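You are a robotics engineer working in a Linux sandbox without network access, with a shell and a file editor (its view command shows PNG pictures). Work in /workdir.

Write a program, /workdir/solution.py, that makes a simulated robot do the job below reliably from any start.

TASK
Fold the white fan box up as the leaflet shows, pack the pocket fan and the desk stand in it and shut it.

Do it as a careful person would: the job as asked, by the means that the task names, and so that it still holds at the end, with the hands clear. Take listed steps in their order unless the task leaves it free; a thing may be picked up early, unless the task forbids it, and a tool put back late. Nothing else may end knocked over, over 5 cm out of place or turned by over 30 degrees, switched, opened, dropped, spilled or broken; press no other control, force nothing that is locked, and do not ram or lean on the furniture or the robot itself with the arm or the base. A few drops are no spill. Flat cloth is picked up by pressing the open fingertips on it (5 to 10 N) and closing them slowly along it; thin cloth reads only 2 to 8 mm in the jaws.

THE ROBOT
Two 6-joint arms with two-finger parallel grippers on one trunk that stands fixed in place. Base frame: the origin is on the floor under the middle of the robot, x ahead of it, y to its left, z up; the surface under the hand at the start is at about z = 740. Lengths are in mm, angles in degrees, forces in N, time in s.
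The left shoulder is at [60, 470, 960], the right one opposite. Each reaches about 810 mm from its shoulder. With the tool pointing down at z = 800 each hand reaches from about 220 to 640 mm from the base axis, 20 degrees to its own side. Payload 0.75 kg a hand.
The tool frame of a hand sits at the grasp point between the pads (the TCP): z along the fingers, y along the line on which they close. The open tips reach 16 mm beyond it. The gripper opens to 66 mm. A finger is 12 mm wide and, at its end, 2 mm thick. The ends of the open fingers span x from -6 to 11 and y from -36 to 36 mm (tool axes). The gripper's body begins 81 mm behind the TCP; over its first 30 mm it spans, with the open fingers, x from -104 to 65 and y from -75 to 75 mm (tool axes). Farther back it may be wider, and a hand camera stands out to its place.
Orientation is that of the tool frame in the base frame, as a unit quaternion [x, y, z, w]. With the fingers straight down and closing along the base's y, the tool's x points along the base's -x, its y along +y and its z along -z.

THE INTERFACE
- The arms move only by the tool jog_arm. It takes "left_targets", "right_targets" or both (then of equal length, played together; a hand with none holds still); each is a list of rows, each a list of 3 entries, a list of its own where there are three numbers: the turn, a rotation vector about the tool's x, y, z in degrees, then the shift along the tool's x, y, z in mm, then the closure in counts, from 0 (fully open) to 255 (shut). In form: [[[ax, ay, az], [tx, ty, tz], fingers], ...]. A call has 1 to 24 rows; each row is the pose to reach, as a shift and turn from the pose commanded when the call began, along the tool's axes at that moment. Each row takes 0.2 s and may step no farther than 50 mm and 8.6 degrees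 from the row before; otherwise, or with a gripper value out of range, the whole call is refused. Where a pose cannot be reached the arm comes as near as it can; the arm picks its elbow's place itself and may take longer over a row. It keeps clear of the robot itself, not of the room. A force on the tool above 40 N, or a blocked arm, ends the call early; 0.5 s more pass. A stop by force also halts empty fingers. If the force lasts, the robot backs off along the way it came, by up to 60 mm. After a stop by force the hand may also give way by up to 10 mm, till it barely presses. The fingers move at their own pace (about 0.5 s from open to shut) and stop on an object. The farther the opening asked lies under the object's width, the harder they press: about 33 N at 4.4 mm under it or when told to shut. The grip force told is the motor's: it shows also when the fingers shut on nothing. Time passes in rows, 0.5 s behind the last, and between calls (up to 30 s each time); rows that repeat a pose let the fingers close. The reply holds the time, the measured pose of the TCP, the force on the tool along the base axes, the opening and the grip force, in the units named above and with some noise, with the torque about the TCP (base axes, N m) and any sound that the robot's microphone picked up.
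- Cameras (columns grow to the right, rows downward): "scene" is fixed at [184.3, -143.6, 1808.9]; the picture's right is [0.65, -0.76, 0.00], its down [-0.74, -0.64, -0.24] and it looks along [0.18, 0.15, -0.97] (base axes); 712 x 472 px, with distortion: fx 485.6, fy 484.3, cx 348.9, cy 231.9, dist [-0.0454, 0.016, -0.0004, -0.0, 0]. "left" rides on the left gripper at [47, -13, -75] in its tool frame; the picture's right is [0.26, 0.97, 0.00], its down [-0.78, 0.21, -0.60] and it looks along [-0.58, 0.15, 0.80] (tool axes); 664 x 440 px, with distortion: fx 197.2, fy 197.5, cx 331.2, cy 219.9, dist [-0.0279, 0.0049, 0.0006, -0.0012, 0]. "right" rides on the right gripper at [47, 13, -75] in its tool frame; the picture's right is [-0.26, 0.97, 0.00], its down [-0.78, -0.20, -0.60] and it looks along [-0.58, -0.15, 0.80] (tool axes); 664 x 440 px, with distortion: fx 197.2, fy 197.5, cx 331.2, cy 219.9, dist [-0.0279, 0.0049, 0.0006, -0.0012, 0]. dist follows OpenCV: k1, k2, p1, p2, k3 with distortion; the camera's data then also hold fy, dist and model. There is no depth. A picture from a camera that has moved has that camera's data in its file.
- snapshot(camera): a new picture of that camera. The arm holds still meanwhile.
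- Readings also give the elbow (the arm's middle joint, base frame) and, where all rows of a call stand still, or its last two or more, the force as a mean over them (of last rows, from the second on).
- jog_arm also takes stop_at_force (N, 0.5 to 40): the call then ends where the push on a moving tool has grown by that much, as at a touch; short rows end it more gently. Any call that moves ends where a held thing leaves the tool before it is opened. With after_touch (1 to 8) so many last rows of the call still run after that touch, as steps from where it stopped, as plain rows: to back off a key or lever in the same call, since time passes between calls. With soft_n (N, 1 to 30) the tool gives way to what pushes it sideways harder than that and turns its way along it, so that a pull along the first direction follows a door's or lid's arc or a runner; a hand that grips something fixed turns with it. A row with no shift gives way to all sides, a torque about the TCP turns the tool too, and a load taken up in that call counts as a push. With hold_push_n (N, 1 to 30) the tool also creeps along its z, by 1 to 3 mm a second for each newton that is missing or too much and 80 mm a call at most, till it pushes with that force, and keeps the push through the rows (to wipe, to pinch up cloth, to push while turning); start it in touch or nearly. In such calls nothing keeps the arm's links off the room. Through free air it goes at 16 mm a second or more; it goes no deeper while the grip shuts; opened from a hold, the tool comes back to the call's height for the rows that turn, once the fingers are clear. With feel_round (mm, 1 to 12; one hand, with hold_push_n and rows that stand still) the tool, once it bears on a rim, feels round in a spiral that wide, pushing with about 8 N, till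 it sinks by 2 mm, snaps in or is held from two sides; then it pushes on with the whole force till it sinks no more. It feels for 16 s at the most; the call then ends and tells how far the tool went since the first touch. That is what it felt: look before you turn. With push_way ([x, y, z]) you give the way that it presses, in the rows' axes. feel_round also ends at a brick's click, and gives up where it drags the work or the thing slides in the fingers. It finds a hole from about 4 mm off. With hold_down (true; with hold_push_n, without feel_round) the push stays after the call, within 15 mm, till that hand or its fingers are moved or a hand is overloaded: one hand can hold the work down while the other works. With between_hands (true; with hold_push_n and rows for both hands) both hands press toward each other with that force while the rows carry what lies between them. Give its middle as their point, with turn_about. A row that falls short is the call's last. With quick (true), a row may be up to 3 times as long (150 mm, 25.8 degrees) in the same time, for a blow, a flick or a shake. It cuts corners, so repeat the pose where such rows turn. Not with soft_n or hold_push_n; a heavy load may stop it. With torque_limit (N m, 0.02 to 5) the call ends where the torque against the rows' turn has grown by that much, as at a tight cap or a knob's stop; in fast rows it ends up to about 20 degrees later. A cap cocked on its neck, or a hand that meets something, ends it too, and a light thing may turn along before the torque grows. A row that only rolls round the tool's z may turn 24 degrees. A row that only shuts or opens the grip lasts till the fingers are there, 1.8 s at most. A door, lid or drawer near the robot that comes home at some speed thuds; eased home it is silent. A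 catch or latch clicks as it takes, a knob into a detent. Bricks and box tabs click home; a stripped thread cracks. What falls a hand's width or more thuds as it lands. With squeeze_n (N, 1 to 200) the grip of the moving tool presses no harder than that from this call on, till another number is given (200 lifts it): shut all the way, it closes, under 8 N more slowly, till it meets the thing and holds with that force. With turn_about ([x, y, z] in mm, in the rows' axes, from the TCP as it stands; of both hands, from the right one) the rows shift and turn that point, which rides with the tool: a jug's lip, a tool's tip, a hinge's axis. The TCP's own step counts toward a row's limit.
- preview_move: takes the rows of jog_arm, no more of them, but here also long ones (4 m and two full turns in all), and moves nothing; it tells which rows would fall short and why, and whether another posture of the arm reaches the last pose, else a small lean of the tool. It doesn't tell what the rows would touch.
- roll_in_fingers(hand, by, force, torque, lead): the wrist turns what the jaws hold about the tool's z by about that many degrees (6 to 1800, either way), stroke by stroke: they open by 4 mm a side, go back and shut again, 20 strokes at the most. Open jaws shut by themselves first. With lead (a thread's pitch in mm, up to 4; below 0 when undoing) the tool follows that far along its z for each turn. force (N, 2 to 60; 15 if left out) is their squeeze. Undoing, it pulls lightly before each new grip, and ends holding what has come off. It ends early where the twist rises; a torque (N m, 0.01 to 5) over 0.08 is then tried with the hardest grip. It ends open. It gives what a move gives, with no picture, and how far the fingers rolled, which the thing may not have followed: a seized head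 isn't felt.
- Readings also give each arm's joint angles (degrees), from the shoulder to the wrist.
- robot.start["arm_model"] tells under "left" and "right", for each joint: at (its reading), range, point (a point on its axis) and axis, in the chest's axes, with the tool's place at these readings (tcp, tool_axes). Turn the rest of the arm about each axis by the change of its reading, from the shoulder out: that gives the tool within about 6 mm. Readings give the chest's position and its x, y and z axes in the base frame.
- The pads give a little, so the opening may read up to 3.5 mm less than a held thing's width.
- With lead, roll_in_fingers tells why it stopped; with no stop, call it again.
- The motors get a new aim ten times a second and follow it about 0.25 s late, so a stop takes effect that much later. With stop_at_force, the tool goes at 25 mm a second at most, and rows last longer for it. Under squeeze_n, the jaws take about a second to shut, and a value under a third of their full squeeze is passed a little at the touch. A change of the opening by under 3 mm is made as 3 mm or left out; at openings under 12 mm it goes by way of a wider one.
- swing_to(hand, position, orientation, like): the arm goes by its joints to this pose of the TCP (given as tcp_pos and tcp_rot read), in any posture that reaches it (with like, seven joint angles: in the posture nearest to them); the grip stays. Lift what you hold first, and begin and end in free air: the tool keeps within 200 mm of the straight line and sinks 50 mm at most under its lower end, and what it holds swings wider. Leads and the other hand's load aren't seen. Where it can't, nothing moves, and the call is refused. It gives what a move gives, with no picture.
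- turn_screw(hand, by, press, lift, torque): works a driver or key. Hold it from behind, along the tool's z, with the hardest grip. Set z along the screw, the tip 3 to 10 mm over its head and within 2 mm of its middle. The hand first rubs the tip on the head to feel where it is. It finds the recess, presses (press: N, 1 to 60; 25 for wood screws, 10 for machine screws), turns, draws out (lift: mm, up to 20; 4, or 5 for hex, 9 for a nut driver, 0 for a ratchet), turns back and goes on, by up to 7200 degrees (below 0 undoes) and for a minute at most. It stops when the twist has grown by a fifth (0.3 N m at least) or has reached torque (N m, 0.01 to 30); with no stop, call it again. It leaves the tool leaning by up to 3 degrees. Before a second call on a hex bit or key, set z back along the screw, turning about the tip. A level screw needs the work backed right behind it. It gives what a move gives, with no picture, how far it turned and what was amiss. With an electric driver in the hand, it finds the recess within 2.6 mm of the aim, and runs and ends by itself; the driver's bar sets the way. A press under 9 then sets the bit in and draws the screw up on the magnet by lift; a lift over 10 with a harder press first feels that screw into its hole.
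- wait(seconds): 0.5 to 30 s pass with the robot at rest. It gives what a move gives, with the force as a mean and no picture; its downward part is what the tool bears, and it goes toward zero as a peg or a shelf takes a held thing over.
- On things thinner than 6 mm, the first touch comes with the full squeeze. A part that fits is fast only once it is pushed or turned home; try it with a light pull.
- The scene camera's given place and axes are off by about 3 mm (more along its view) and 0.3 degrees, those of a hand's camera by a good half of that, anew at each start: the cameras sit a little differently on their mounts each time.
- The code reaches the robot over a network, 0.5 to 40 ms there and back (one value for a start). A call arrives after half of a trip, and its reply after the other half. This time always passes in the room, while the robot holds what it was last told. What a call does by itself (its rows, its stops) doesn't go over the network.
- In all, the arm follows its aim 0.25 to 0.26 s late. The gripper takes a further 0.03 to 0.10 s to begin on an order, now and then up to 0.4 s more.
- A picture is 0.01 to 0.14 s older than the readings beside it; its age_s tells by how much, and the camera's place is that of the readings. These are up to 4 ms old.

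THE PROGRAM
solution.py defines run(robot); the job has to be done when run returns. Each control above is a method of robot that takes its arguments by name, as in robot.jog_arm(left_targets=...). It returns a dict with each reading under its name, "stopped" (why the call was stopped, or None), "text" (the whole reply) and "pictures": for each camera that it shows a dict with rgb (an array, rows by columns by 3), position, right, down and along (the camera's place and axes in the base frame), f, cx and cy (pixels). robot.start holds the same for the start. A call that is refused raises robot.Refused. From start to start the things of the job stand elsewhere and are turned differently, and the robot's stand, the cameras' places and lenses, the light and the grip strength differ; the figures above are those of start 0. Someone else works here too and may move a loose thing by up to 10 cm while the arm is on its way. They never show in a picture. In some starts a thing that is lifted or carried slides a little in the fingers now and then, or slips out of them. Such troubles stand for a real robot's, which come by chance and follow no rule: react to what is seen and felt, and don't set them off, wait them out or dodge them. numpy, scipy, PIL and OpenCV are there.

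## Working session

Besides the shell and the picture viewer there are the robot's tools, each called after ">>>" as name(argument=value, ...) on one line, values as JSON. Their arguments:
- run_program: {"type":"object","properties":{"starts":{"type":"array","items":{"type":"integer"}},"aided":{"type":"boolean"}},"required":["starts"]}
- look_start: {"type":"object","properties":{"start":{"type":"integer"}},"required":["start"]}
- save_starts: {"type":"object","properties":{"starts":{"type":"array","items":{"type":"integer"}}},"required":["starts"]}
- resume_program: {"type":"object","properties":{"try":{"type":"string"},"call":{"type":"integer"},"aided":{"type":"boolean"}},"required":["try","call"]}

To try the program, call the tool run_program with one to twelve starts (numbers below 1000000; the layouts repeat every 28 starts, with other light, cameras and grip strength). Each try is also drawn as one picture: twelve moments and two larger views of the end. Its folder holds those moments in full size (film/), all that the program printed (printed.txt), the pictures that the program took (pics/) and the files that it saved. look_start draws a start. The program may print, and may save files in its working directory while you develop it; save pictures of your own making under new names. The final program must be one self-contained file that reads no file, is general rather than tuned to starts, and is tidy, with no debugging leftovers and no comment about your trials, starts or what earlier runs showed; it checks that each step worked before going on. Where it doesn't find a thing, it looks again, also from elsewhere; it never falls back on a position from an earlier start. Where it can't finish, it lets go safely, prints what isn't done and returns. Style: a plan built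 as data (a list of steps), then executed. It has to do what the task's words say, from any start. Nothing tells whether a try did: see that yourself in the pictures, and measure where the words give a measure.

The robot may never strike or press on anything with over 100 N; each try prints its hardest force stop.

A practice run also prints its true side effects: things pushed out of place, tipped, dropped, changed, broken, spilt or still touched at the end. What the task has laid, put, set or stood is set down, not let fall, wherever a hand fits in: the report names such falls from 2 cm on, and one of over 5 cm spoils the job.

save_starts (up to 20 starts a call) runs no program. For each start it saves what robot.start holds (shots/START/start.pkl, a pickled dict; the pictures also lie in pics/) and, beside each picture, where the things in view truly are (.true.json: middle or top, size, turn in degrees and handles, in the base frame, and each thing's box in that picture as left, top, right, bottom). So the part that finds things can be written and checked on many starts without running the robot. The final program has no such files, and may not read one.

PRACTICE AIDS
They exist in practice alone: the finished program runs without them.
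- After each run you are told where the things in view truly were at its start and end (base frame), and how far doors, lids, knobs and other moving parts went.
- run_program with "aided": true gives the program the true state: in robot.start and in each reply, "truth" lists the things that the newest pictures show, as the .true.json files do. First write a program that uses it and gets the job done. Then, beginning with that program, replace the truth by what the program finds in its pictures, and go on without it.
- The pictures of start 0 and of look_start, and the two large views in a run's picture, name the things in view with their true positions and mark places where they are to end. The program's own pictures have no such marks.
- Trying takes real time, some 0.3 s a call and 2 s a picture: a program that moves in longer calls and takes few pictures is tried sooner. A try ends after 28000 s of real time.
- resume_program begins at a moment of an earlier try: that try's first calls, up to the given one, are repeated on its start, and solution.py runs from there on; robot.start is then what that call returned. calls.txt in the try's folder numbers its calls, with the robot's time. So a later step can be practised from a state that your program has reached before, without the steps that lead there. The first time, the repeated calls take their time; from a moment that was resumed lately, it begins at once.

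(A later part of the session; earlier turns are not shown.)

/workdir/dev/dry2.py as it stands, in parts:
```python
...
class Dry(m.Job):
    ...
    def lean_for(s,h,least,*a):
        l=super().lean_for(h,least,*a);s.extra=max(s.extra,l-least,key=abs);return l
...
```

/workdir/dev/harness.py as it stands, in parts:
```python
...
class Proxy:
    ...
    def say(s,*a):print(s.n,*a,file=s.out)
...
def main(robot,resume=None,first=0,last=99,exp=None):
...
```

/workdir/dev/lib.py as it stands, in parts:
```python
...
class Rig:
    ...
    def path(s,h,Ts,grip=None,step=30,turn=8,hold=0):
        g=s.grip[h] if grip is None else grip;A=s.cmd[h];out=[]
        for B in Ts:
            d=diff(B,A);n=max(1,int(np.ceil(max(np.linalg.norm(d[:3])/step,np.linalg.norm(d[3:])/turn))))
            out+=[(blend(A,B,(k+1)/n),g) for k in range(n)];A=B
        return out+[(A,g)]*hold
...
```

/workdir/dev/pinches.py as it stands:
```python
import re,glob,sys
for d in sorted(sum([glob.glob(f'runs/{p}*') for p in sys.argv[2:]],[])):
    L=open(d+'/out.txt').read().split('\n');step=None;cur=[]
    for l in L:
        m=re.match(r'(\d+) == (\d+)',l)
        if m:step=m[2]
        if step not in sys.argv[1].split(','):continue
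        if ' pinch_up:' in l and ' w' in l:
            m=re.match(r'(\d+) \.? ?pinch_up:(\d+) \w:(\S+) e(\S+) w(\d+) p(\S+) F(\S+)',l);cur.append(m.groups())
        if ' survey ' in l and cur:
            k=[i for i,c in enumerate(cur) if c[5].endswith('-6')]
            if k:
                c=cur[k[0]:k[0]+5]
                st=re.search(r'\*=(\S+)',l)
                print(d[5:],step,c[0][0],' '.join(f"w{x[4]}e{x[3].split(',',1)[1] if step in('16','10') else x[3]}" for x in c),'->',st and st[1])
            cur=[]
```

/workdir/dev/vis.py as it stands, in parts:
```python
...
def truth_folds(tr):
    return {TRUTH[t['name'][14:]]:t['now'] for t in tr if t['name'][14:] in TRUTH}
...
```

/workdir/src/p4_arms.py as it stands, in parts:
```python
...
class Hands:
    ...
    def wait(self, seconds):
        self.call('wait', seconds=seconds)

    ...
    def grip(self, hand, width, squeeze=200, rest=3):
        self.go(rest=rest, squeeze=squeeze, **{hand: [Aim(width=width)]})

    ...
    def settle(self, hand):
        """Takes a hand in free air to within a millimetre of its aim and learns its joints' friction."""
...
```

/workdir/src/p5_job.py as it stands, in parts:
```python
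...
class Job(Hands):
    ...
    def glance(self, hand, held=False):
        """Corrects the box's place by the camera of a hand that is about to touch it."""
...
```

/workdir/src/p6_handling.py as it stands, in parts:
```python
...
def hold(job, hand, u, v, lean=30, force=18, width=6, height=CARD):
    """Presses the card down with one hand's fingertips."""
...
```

```bash
cd /workdir; cat > dev/exp40.py <<'E'
import numpy as np
from functools import partial
def pinch(m,job,P,name,slant,squeeze,press=20,first=1,close=8,tilts=(-8,),roll=34,hpush=-2,along=None,lean=None,back=0,swing=1.7):
    from newlib import truth_folds
    Aim,pushing,turn,attitude,finger_at,level,inv,OPEN,CARD=m.Aim,m.pushing,m.turn,m.attitude,m.finger_at,m.level,m.inv,m.OPEN,m.CARD
    crease=m.CREASES[name]
    hand, arm, (al, le, _, _, opening, _) = crease.hand, job.arms[crease.hand], crease.pinch
    along=al if along is None else along; lean=le if lean is None else lean
    tr=[]
    def note(k):
        F=inv(job.box @ level(*crease.place, z=0));T=F@arm.tip();
        tr.append(f"{k}:w{arm.width:.1f},i{T[0,3]-arm.width/2*abs(T[0,1]):.1f},g{arm.grip_force:.0f},a{truth_folds(list(P.truth.values())).get(name,-99):.0f}")
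    def go(*aims, **options):
        job.go(job.box @ level(*crease.place, z=0), **options, **{hand: aims})
    def at(tilt, x, z, width, lean):
        return finger_at((x, along, z), turn([0, tilt, 0]) @ attitude(90 * crease.way, lean), crease.way, width)
    x = crease.length + 6 - opening
    lean=job.lean_for(hand, lean, lambda lean: (at(slant, x, 95, OPEN, lean), at(-roll, x, 0, 50, lean)), job.box @ level(*crease.place, z=0))
    at = partial(at, lean=lean)
    go(Aim(at(slant, x, 95, OPEN), OPEN))
    job.glance(hand)
    go(Aim(at(slant, x, 25, opening), opening))
    go(at(slant, x, 10, opening), step=8)
    job.settle(hand)
    go(at(slant, x, CARD, opening), pushing(0, 0, -6), step=3)
    go(Aim(None, crease.length + first, (-3, 0, -6)), rest=3, squeeze=30);note('c')
    width = arm.width
    x = (inv(job.box @ level(*crease.place, z=0)) @ arm.tip())[0, 3] - width / 2
    try:
        go(Aim(at(slant, x, CARD + 1.5, width), None, (0, 0, -press/2)), Aim(at(slant, x, CARD, width), None, (0, 0, -press*.75)),
           pushing(0, 0, -press));note('p')
        job.grip(hand, crease.length - close, squeeze=squeeze);note('g')
        for t in tilts:
            go(Aim(at(t, x, CARD, width), None, (hpush, 0, -press)), swing=swing);note(t)
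        go(Aim(at(-roll, x, CARD, width), None, (hpush, 0, -press)), swing=swing);note('end')
        job.wait(2)
        go(at(-.75 * roll, x, CARD, width), at(-roll / 2, x, CARD, width), pushing(0, 0, 0), step=6, swing=5)
    except m.Slipped:
        tr.append('slipped')
    go(*[Aim(at(-roll / 2, x - 8, 6, OPEN), OPEN, (0, 0, 0))] * 3, at(-roll / 2, x - 8, 25, OPEN), at(0, x - 8, 70, OPEN),
       step=4, squeeze=200);note('off')
    P.say('##',f'lean{lean}',*tr)
    return truth_folds(list(P.truth.values()))[name]
def make(variants,name='flap'):
    def exp(m,job,P):
        c=m.CREASES[name]
        for v in variants:
            if not job.arms[m.OTHER[c.hand]].push.any():m.hold(job,m.OTHER[c.hand],*c.holder)
            P.say('##',v)
            if pinch(m,job,P,name,**v)>7:break
    return exp
E
cat > solution.py <<'E'
import sys; sys.path.insert(0,'/workdir/dev')
import harness,exp40
T=(1,-1,-3,-5,-8,-11,-14,-18,-24)
def run(robot): harness.main(robot, resume='119_start201',first=16,exp=exp40.make([dict(slant=2.9,squeeze=21,tilts=T),dict(slant=2.4,squeeze=21,tilts=T),dict(slant=2.4,squeeze=15,tilts=T),dict(slant=1.9,squeeze=21,tilts=T),dict(slant=2.4,squeeze=21,press=27,tilts=T)]))
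E
sed -n 530,540p runs/119_start201/calls.txt | cut -c1-120
```

```text
530 805.1 s jog_arm
531 807.9 s jog_arm
532 809.6 s jog_arm
533 809.7 s snapshot
534 809.8 s snapshot
535 809.9 s snapshot
536 812.1 s jog_arm
537 812.1 s snapshot
538 813.5 s jog_arm
539 815.3 s jog_arm
540 818.5 s jog_arm
```

>>> resume_program(try="119_start201", call=535, aided=true)

```text
start 201: the program ran to its end; ended at 954 s after 94 calls; force stops 0; side effects: fan box is still touched; picture: runs/120_start201/film.png
truly, at the start (base frame, mm): white fan box middle [393.0, 70.0, 741.0], turned 172.0 degrees; pocket fan middle [554.0, 352.0, 751.0], turned 129.0 degrees; white fan box inside top [393.0, 69.0, 743.0], turned 172.0 degrees; desk stand middle [405.0, -326.0, 748.0], turned -73.0 degrees; white fan box inner wall middle [412.0, 219.0, 741.0], turned to -0.0 degrees (shut 90.0, open 0.0); white fan box wall top middle [409.0, 190.0, 741.0], turned to -0.0 degrees (shut 90.0, open 0.0); white fan box front wall middle [405.0, 160.0, 741.0], turned to -0.0 degrees (shut 90.0, open 0.0); white fan box right front ear middle [253.0, 180.0, 741.0], turned to -0.0 degrees (shut 90.0, open 0.0); white fan box right lid wing middle [229.0, -89.0, 741.0], turned to 0.0 degrees (shut 90.0, open 0.0); white fan box right back ear middle [229.0, 1.0, 741.0], turned to 0.0 degrees (shut 90.0, open 0.0); white fan box right side middle [241.0, 91.0, 741.0], turned to 0.0 degrees (shut 90.0, open 0.0); white fan box lid middle [370.0, -104.0, 741.0], turned to -0.0 degrees (shut 90.0, open 0.0); white fan box back wall middle [381.0, -20.0, 741.0], turned to -0.0 degrees (shut 90.0, open 0.0); white fan box lid flap middle [359.0, -185.0, 741.0], turned to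 -0.0 degrees (shut 90.0, open 0.0); white fan box left front ear middle [556.0, 140.0, 741.0], turned to -0.0 degrees (shut 90.0, open 0.0); white fan box left side middle [545.0, 50.0, 741.0], turned to 0.0 degrees (shut 90.0, open 0.0)
truly, at the end (base frame, mm): white fan box middle [407.0, 34.0, 741.0], turned -170.0 degrees; pocket fan middle [554.0, 352.0, 751.0], turned 129.0 degrees; white fan box inside top [407.0, 32.0, 743.0], turned -170.0 degrees; desk stand middle [405.0, -326.0, 748.0], turned -73.0 degrees; white fan box inner wall middle [397.0, 90.0, 769.0], turned to 93.1 degrees (shut 90.0, open 0.0); white fan box front wall middle [395.0, 97.0, 768.0], turned to 89.5 degrees (shut 90.0, open 0.0); white fan box wall top middle [396.0, 94.0, 795.0], turned to 86.1 degrees (shut 90.0, open 0.0); white fan box lid flap middle [451.0, -219.0, 748.0], turned to 17.5 degrees (shut 90.0, open 0.0); white fan box back wall middle [422.0, -56.0, 742.0], turned to 0.0 degrees (shut 90.0, open 0.0); white fan box left back ear middle [513.0, -8.0, 768.0], turned to 92.4 degrees (shut 90.0, open 0.0); white fan box right back ear middle [321.0, -42.0, 768.0], turned to 91.2 degrees (shut 90.0, open 0.0); white fan box lid middle [437.0, -140.0, 742.0], turned to -0.0 degrees (shut 90.0, open 0.0); white fan box left side middle [532.0, 56.0, 768.0], turned to 89.1 degrees (shut 90.0, open 0.0); white fan box right side middle [282.0, 12.0, 768.0], turned to 89.1 degrees (shut 90.0, open 0.0); white fan box left lid wing middle [555.0, -122.0, 761.0], turned to 99.6 degrees (shut 90.0, open 0.0); white fan box right lid wing middle [320.0, -163.0, 761.0], turned to 98.8 degrees (shut 90.0, open 0.0)
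truly, parts that move: white fan box inner wall turns from 90 (shut) to 0 (open) degrees: -0 at the start, -0 to 127.4 on the way, 93.1 at the end; white fan box wall top turns from 90 (shut) to 0 (open) degrees: -0 at the start, -1.1 to 88.2 on the way, 86.1 at the end; white fan box front wall turns from 90 (shut) to 0 (open) degrees: -0 at the start, -0.1 to 90.6 on the way, 89.5 at the end; white fan box right front ear turns from 90 (shut) to 0 (open) degrees: -0 at the start, -22 to 150.8 on the way, 89.6 at the end; white fan box right lid wing turns from 90 (shut) to 0 (open) degrees: 0 at the start, 0 to 171.9 on the way, 98.8 at the end; white fan box right back ear turns from 90 (shut) to 0 (open) degrees: 0 at the start, -21.9 to 159.1 on the way, 91.2 at the end; white fan box right side turns from 90 (shut) to 0 (open) degrees: 0 at the start, 0 to 144.1 on the way, 89.1 at the end; white fan box lid turns from 90 (shut) to 0 (open) degrees: -0 at the start, -0.1 to 0.6 on the way, -0 at the end
```

```bash
cd /workdir; grep '##' runs/120_start201/out.txt
```

```text
539 ## {'slant': 2.9, 'squeeze': 21, 'tilts': (1, -1, -3, -5, -8, -11, -14, -18, -24)}
561 ## lean15.0 c:w47.6,i-4.5,g5,a0 p:w47.0,i-3.5,g4,a0 g:w44.4,i-1.2,g19,a0 1:w44.4,i-1.4,g18,a2 -1:w44.4,i-1.5,g18,a4 -3:w44.1,i-1.2,g18,a6 -5:w44.1,i-1.5,g17,a8 -8:w43.8,i-1.4,g19,a11 -11:w35.7,i3.4,g0,a0 -14:w35.7,i3.0,g0,a0 -18:w35.4,i3.0,g0,a0 -24:w35.1,i2.8,g0,a0 end:w34.8,i2.2,g0,a0 off:w66.1,i-11.6,g0,a0
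561 ## {'slant': 2.4, 'squeeze': 21, 'tilts': (1, -1, -3, -5, -8, -11, -14, -18, -24)}
583 ## lean15.0 c:w48.1,i-4.6,g7,a0 p:w47.3,i-3.7,g5,a0 g:w47.0,i-3.6,g18,a0 1:w47.0,i-3.8,g19,a2 -1:w47.0,i-4.0,g19,a4 -3:w47.0,i-3.7,g18,a6 -5:w46.7,i-3.8,g17,a8 -8:w46.7,i-4.3,g17,a11 -11:w42.9,i-0.5,g31,a14 -14:w35.7,i3.1,g0,a0 -18:w35.4,i2.7,g0,a0 -24:w35.4,i2.4,g0,a0 end:w35.1,i2.0,g0,a0 off:w66.1,i-12.5,g0,a0
583 ## {'slant': 2.4, 'squeeze': 15, 'tilts': (1, -1, -3, -5, -8, -11, -14, -18, -24)}
607 ## lean15.0 c:w47.3,i-3.7,g4,a0 p:w46.7,i-2.8,g2,a0 g:w46.1,i-2.7,g16,a0 1:w46.1,i-2.6,g16,a2 -1:w46.1,i-2.6,g15,a4 -3:w45.8,i-2.8,g16,a6 -5:w45.8,i-2.8,g15,a8 -8:w45.8,i-3.0,g15,a11 -11:w45.5,i-3.1,g14,a14 -14:w45.5,i-3.0,g14,a16 -18:w35.4,i-1.3,g0,a4 -24:w35.4,i-1.5,g0,a4 end:w35.1,i-2.1,g0,a4 off:w66.1,i-10.3,g0,a4
607 ## {'slant': 1.9, 'squeeze': 21, 'tilts': (1, -1, -3, -5, -8, -11, -14, -18, -24)}
629 ## lean15.0 c:w47.8,i-5.4,g6,a4 p:w47.6,i-5.0,g6,a4 g:w47.0,i-4.9,g18,a4 1:w47.0,i-5.0,g19,a4 -1:w47.0,i-5.1,g17,a6 -3:w40.0,i1.7,g23,a9 -5:w40.0,i1.8,g13,a11 -8:w40.0,i1.5,g13,a14 -11:w40.0,i1.3,g13,a17 -14:w40.0,i1.2,g13,a19 -18:w40.3,i0.6,g14,a22 -24:w40.0,i0.2,g13,a28 end:w40.0,i-0.6,g13,a38 off:w66.1,i-13.8,g0,a18
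```

```bash
cd /workdir; sed -i 's/pushing(0, 0, -press));note/pushing(hpush, 0, -press));note/' dev/exp40.py
cat > solution.py <<'E'
import sys; sys.path.insert(0,'/workdir/dev')
import harness,exp40
T=(-3,-8,-11,-14,-18,-24)
V=[dict(slant=2.4,squeeze=18,press=26,hpush=-7,tilts=T),dict(slant=2.4,squeeze=18,press=26,hpush=-12,tilts=T),dict(slant=2.4,squeeze=21,press=26,hpush=-7,tilts=T)]
def run(robot): harness.main(robot, resume='119_start201',first=16,exp=exp40.make(V))
E
```

```text
(no output)
```

>>> resume_program(try="119_start201", call=535, aided=true)

```text
start 201: the program ran to its end; ended at 851 s after 25 calls; force stops 0; side effects: fan box is still touched; picture: runs/121_start201/film.png
truly, at the start (base frame, mm): white fan box middle [393.0, 70.0, 741.0], turned 172.0 degrees; pocket fan middle [554.0, 352.0, 751.0], turned 129.0 degrees; white fan box inside top [393.0, 69.0, 743.0], turned 172.0 degrees; desk stand middle [405.0, -326.0, 748.0], turned -73.0 degrees; white fan box inner wall middle [412.0, 219.0, 741.0], turned to -0.0 degrees (shut 90.0, open 0.0); white fan box wall top middle [409.0, 190.0, 741.0], turned to -0.0 degrees (shut 90.0, open 0.0); white fan box front wall middle [405.0, 160.0, 741.0], turned to -0.0 degrees (shut 90.0, open 0.0); white fan box right front ear middle [253.0, 180.0, 741.0], turned to -0.0 degrees (shut 90.0, open 0.0); white fan box right lid wing middle [229.0, -89.0, 741.0], turned to 0.0 degrees (shut 90.0, open 0.0); white fan box right back ear middle [229.0, 1.0, 741.0], turned to 0.0 degrees (shut 90.0, open 0.0); white fan box right side middle [241.0, 91.0, 741.0], turned to 0.0 degrees (shut 90.0, open 0.0); white fan box lid middle [370.0, -104.0, 741.0],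 turned to -0.0 degrees (shut 90.0, open 0.0); white fan box back wall middle [381.0, -20.0, 741.0], turned to -0.0 degrees (shut 90.0, open 0.0); white fan box lid flap middle [359.0, -185.0, 741.0], turned to -0.0 degrees (shut 90.0, open 0.0); white fan box left front ear middle [556.0, 140.0, 741.0], turned to -0.0 degrees (shut 90.0, open 0.0); white fan box left side middle [545.0, 50.0, 741.0], turned to 0.0 degrees (shut 90.0, open 0.0)
truly, at the end (base frame, mm): white fan box middle [406.0, 33.0, 741.0], turned -170.0 degrees; pocket fan middle [554.0, 352.0, 751.0], turned 129.0 degrees; white fan box inside top [407.0, 31.0, 743.0], turned -170.0 degrees; desk stand middle [405.0, -326.0, 748.0], turned -73.0 degrees; white fan box inner wall middle [397.0, 89.0, 769.0], turned to 93.0 degrees (shut 90.0, open 0.0); white fan box front wall middle [395.0, 97.0, 768.0], turned to 89.5 degrees (shut 90.0, open 0.0); white fan box wall top middle [396.0, 93.0, 795.0], turned to 86.2 degrees (shut 90.0, open 0.0); white fan box lid flap middle [450.0, -220.0, 748.0], turned to 16.1 degrees (shut 90.0, open 0.0); white fan box back wall middle [422.0, -56.0, 742.0], turned to 0.0 degrees (shut 90.0, open 0.0); white fan box left back ear middle [513.0, -9.0, 768.0], turned to 92.4 degrees (shut 90.0, open 0.0); white fan box right back ear middle [320.0, -43.0, 768.0], turned to 91.3 degrees (shut 90.0, open 0.0); white fan box lid middle [436.0, -141.0, 742.0], turned to -0.0 degrees (shut 90.0, open 0.0); white fan box left side middle [531.0, 55.0, 768.0], turned to 89.1 degrees (shut 90.0, open 0.0); white fan box right side middle [281.0, 11.0, 768.0], turned to 89.1 degrees (shut 90.0, open 0.0); white fan box left lid wing middle [554.0, -123.0, 761.0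], turned to 99.6 degrees (shut 90.0, open 0.0); white fan box right lid wing middle [320.0, -164.0, 761.0], turned to 98.8 degrees (shut 90.0, open 0.0)
truly, parts that move: white fan box inner wall turns from 90 (shut) to 0 (open) degrees: -0 at the start, -0 to 93 on the way, 93 at the end; white fan box wall top turns from 90 (shut) to 0 (open) degrees: -0 at the start, -0 to 86.2 on the way, 86.2 at the end; white fan box front wall turns from 90 (shut) to 0 (open) degrees: -0 at the start, -0 to 89.5 on the way, 89.5 at the end; white fan box right front ear turns from 90 (shut) to 0 (open) degrees: -0 at the start, -0 to -0 on the way, -0 at the end; white fan box right lid wing turns from 90 (shut) to 0 (open) degrees: 0 at the start, 0 to 98.8 on the way, 98.8 at the end; white fan box right back ear turns from 90 (shut) to 0 (open) degrees: 0 at the start, 0 to 91.3 on the way, 91.3 at the end; white fan box right side turns from 90 (shut) to 0 (open) degrees: 0 at the start, 0 to 89.1 on the way, 89.1 at the end; white fan box lid turns from 90 (shut) to 0 (open) degrees: -0 at the start, -0 to -0 on the way, -0 at the end
```

```bash
cd /workdir; grep '##' runs/121_start201/out.txt; grep -v '##' runs/121_start201/out.txt | cut -c1-130 | sed -n 6,30p
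```

```text
539 ## {'slant': 2.4, 'squeeze': 18, 'press': 26, 'hpush': -7, 'tilts': (-3, -8, -11, -14, -18, -24)}
560 ## lean15.0 c:w47.6,i-4.8,g5,a0 p:w47.0,i-4.0,g4,a0 g:w46.7,i-4.0,g16,a0 -3:w46.4,i-4.2,g16,a5 -8:w46.4,i-4.5,g15,a10 -11:w46.1,i-4.4,g16,a14 -14:w46.1,i-4.5,g16,a16 -18:w43.8,i-2.7,g16,a20 -24:w42.6,i-1.7,g16,a25 end:w42.0,i-1.9,g14,a35 off:w66.1,i-12.3,g0,a16
541 glance right 402.3,31.4,10.1 d -0.3,-0.5,0.3 n72 s0.99 err -3.7,-1.6,0.1
542 .  r:3.5,-253.1,23.7 e-1.4,-0.4,-1.2 w66 p0,0,0 F2,1,3 | 406,33,741,10
543 .  r:3.5,-253.1,9.4 e-1.4,-0.4,-0.5 w66 p0,0,0 F0,-0,3 | 406,33,741,10
544 .  r:4.2,-253.8,8.3 e-0.7,-1.0,-1.6 w66 p0,0,0 F-5,-3,2 | 406,33,741,10
545 .  r:5.5,-252.1,10.9 e0.6,0.6,1.0 w66 p0,0,0 F2,1,-5 | 406,33,741,10
546 .  r:5.7,-252.2,11.2 e0.8,0.6,1.3 w66 p0,0,0 F4,2,-2 | 406,33,741,10
547 .  r:4.2,-252.6,2.0 e-0.7,0.1,-0.7 w66 p0,0,-6 F1,0,8 | 406,33,741,10
548 .  r:4.8,-254.2,2.1 e-0.0,-1.5,-0.6 w48 p-0,3,-6 F-5,-3,11 | 406,33,741,10
549 .  r:4.7,-254.7,1.8 e-0.1,-0.4,-1.3 w47 p-0,7,-26 F-3,-4,30 | 406,33,741,10
550 .  r:4.7,-254.6,1.8 e-0.1,-0.3,-1.3 w47 p-0,7,-26 F-4,-5,31 | 406,33,741,10
551 .  r:5.1,-254.2,4.0 e0.2,-0.1,-1.4 w46 p-0,7,-26 F-5,-6,31 | 406,33,741,10 flap=5
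552 .  r:5.2,-253.7,6.0 e0.4,0.1,-1.4 w46 p-0,7,-26 F-5,-7,28 | 406,33,741,10 flap=10
553 .  r:5.1,-253.6,7.2 e0.3,-0.0,-1.4 w46 p-0,7,-26 F-7,-8,30 | 406,33,741,10 flap=14
554 .  r:5.2,-253.1,8.2 e0.4,0.0,-1.6 w46 p-0,7,-26 F-5,-8,29 | 406,33,741,10 flap=16
555 .  r:5.3,-253.4,9.7 e0.4,-0.8,-1.7 w44 p-0,7,-26 F-4,-8,28 | 406,33,741,10 flap=20
556 .  r:5.5,-253.2,11.4 e0.7,-1.6,-2.3 w43 p-0,7,-26 F-5,-9,29 | 406,33,741,10 flap=25
557 .  r:6.0,-251.0,14.8 e1.2,-1.6,-2.4 w42 p-0,7,-26 F-3,-9,29 | 406,33,741,10 flap=35
558 .  | 406,33,741,10
559 .  r:5.2,-256.1,11.3 e0.4,-3.3,0.3 w38 p0,0,0 F2,1,-4 | 406,33,741,10 flap=20
560 .  r:6.6,-255.9,71.5 e1.8,-0.5,0.2 w66 p0,0,0 F7,5,-3 | 406,33,741,10 flap=16
```

```bash
cd /workdir; python3 dev/pinches.py 2 119 117 114 113 112 2>&1 | cut -c1-200 | head -40; python3 dev/pinches.py 14,15 119  2>&1 | cut -c1-200 | head -20
```

```text
Traceback (most recent call last):
  File "/workdir/dev/pinches.py", line 3, in <module>
    L=open(d+'/out.txt').read().split('\n');step=None;cur=[]
      ~~~~^^^^^^^^^^^^^^
FileNotFoundError: [Errno 2] No such file or directory: 'runs/114_start56/out.txt'
119_start196 14 407 w65e1.5,0.3,1.9 w49e2.3,0.3,1.9 w49e0.2,0.2,1.3 w49e0.3,0.2,1.2 w42e1.1,-2.1,-0.3 -> 17/17
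119_start196 15 456 w66e-0.4,-0.9,0.4 w50e-0.2,-0.6,0.3 w48e-0.9,-0.5,-0.1 w48e-0.9,-0.6,-0.1 w41e-2.8,1.5,-0.9 -> 17/18
119_start197 14 422 w65e-2.4,-1.7,-2.0 w48e0.4,-2.8,-2.4 w47e0.6,-3.0,-3.3 w46e1.0,-2.9,-3.4 w41e0.0,-4.1,-2.8 -> 17/17
119_start197 15 472 w66e-1.3,-2.1,-0.8 w52e-1.9,-1.5,-0.9 w49e-1.8,-1.4,-1.5 w48e-1.7,-1.5,-1.5 w42e-3.7,-2.7,-4.2 -> 18/18
119_start198 14 449 w66e-1.5,-0.1,-1.2 w47e1.4,-1.6,-1.5 w47e0.3,-1.5,-2.4 w46e0.4,-1.4,-2.5 w41e-1.2,-3.9,-2.0 -> 17/17
119_start198 15 498 w66e0.6,0.5,-0.5 w49e-2.4,1.3,-0.8 w47e-1.0,1.0,-1.4 w46e-0.9,0.9,-1.4 w42e-2.3,0.8,-3.5 -> 17/17
119_start199 14 437 w65e-0.3,-0.2,-0.9 w48e1.2,-1.5,-0.9 w48e0.4,-1.4,-1.5 w48e0.4,-1.5,-1.6 w41e0.1,-2.4,-1.3 -> 17/17
119_start199 15 486 w66e-1.3,0.0,0.0 w50e-1.1,0.2,-0.2 w48e-1.3,-0.0,-0.5 w48e-1.2,-0.2,-0.5 w42e-2.8,0.2,-3.0 -> 17/18
119_start200 14 403 w64e1.6,-0.0,0.1 w48e1.0,0.4,-0.1 w48e0.2,0.4,-0.8 w48e0.3,0.4,-0.8 w41e-0.5,-1.3,-1.1 -> 16/17
119_start200 15 451 w66e0.8,-0.7,0.1 w53e-0.2,-0.2,0.0 w50e-1.3,-0.2,-0.9 w50e-1.4,-0.1,-0.9 w42e-4.2,1.7,-3.3 -> 18/17
119_start201 14 462 w66e1.1,0.3,-0.3 w47e0.6,0.7,-0.3 w46e0.4,-1.2,-1.4 w46e0.4,-1.2,-1.5 w41e-1.9,-2.8,-1.2 -> 14/15
119_start201 15 511 w66e-1.8,0.5,0.0 w49e-2.1,0.9,-0.1 w47e-1.1,0.5,-0.7 w46e-1.0,0.6,-0.7 w42e-2.0,1.5,-2.3 -> 18/17
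119_start202 14 445 w65e0.5,-0.2,-0.5 w49e1.6,-0.4,-0.7 w48e0.4,-0.5,-1.5 w46e1.4,-0.5,-1.4 w42e-0.9,-2.1,-1.8 -> 17/17
119_start202 15 492 w66e-0.8,0.2,-0.1 w50e-1.1,0.7,-0.2 w48e-1.7,0.7,-0.8 w48e-1.6,0.7,-0.7 w42e-3.3,1.1,-2.8 -> 17/17
119_start203 14 415 w65e3.4,1.2,0.5 w48e3.3,1.3,0.6 w48e0.2,1.2,-0.3 w47e0.6,1.1,-0.2 w40e-0.9,-3.1,-0.4 -> 17/17
119_start203 15 463 w66e-1.8,-1.3,-0.1 w49e-1.5,-1.5,0.1 w47e-1.1,-1.6,-0.7 w47e-1.0,-1.6,-0.7 w42e-2.0,-0.3,-2.3 -> 17/18
119_start204 14 461 w65e-1.0,-0.7,-0.4 w48e2.0,-1.3,-1.1 w47e0.8,-1.6,-1.5 w45e1.3,-1.7,-1.6 w41e0.3,-3.9,-2.0 -> 15/16
119_start204 15 508 w66e-1.5,-0.8,-0.7 w50e-0.7,-0.8,-0.7 w47e-1.1,-1.1,-1.3 w47e-1.0,-1.2,-1.3 w42e-2.7,-0.6,-2.8 -> 18/17
119_start205 14 434 w66e-0.4,-0.5,1.2 w47e1.8,-1.4,1.1 w46e0.6,-1.2,0.2 w44e1.3,-1.3,0.3 w41e-0.4,-3.1,-0.1 -> 16/17
119_start205 15 483 w66e2.2,0.5,0.2 w49e1.0,1.0,0.2 w48e-0.6,0.9,-0.2 w48e-0.5,0.9,-0.3 w42e-2.5,2.6,-1.7 -> 16/17
```

```bash
cd /workdir; python3 dev/pinches.py 2 119 117 2>&1 | cut -c1-200 | head -40
```

```text
117_start122 2 93 w66e1.7,-0.6,-0.9 w54e-0.4,-1.5,-0.7 w54e-0.4,-1.1,-1.2 w53e-0.3,-0.9,-1.3 w50e-1.2,2.7,-1.4 -> 15/14
117_start130 2 95 w66e0.5,0.5,-0.7 w55e-0.3,-0.4,-0.6 w55e-0.1,-0.4,-1.0 w53e0.7,-0.3,-1.1 w45e-3.4,4.8,-3.6 -> 6/5
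117_start130 2 113 w66e-0.3,-1.5,-0.5 w55e-1.6,-2.2,-0.4 w55e-0.1,-2.0,-0.7 w55e-0.3,-1.8,-0.7 w48e-1.3,3.1,-0.7 -> 16/15
117_start134 2 84 w66e2.1,-1.7,1.7 w55e0.7,-2.2,1.3 w55e0.1,-2.0,0.8 w49e0.8,-2.2,1.0 w49e-1.2,3.4,0.3 -> 12/10
117_start138 2 86 w66e1.6,-0.3,-0.7 w54e-0.2,-0.8,-1.0 w54e0.1,-0.6,-1.5 w54e-0.0,-0.5,-1.5 w49e-0.3,2.5,-1.3 -> 15/15
117_start56 2 64 w66e0.9,-1.3,1.3 w54e-0.6,-2.3,1.2 w54e0.0,-1.9,0.8 w54e-0.1,-1.8,0.8 w49e-0.6,2.1,0.6 -> 13/12
117_start58 2 81 w66e0.5,-0.4,-1.4 w55e-0.6,-0.7,-1.5 w55e0.1,-0.6,-2.3 w54e0.3,-0.6,-2.6 w49e-0.3,3.9,-2.3 -> 14/12
119_start196 2 66 w66e1.6,-0.1,0.9 w55e-0.2,-1.0,1.0 w55e0.1,-0.9,0.5 w54e0.2,-0.8,0.5 w50e0.4,2.8,-0.3 -> 15/14
119_start197 2 77 w65e0.6,0.3,-0.2 w54e-0.5,-0.7,-0.1 w54e-0.2,-0.7,-0.6 w53e-0.0,-0.6,-0.6 w49e-1.2,3.7,-0.7 -> 14/14
119_start198 2 83 w66e1.1,-0.0,-1.7 w55e-0.5,-0.7,-1.5 w55e0.0,0.4,-2.0 w54e0.0,0.7,-2.1 w49e-0.1,4.9,-2.2 -> 15/13
119_start199 2 66 w65e0.8,-0.2,0.4 w54e-0.4,-0.9,0.2 w54e-0.0,-0.8,-0.0 w52e0.7,-0.7,0.1 w49e0.1,3.9,-0.2 -> 15/14
119_start200 2 66 w66e2.3,0.0,0.5 w54e0.4,-0.9,0.4 w54e0.0,-0.8,-0.0 w50e0.5,-0.7,-0.0 w49e-0.8,1.5,-0.8 -> 14/13
119_start201 2 66 w66e1.7,-1.3,1.1 w54e0.4,-1.7,1.0 w54e-0.1,-1.5,0.5 w49e0.2,-1.5,0.5 w49e-1.7,1.3,0.1 -> 14/14
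119_start202 2 82 w66e1.1,-0.6,0.1 w55e-0.4,-1.6,-0.2 w54e0.1,-1.4,-0.7 w53e0.5,-1.4,-0.8 w43e-2.0,3.8,-3.4 -> 0/0
119_start202 2 100 w65e0.8,-0.1,-0.3 w55e-0.6,-0.8,-0.3 w55e0.0,-0.6,-0.8 w54e0.3,-0.4,-0.7 w49e-0.4,4.3,-1.0 -> 15/14
119_start203 2 74 w66e2.9,-0.5,0.1 w54e0.6,-1.6,-0.1 w54e-0.1,-1.5,-0.5 w52e-0.5,-1.5,-0.5 w50e-1.5,1.4,-0.6 -> 15/14
119_start204 2 92 w65e1.2,0.5,-1.9 w54e0.1,0.1,-1.9 w54e0.1,0.2,-2.4 w50e1.6,0.2,-2.4 w50e-0.4,3.1,-2.1 -> 15/14
119_start205 2 84 w66e0.8,-1.2,0.8 w55e-0.3,-1.8,0.6 w55e-0.1,-1.5,0.1 w54e-0.2,-1.4,0.2 w49e-1.1,3.4,-0.2 -> 15/14
```

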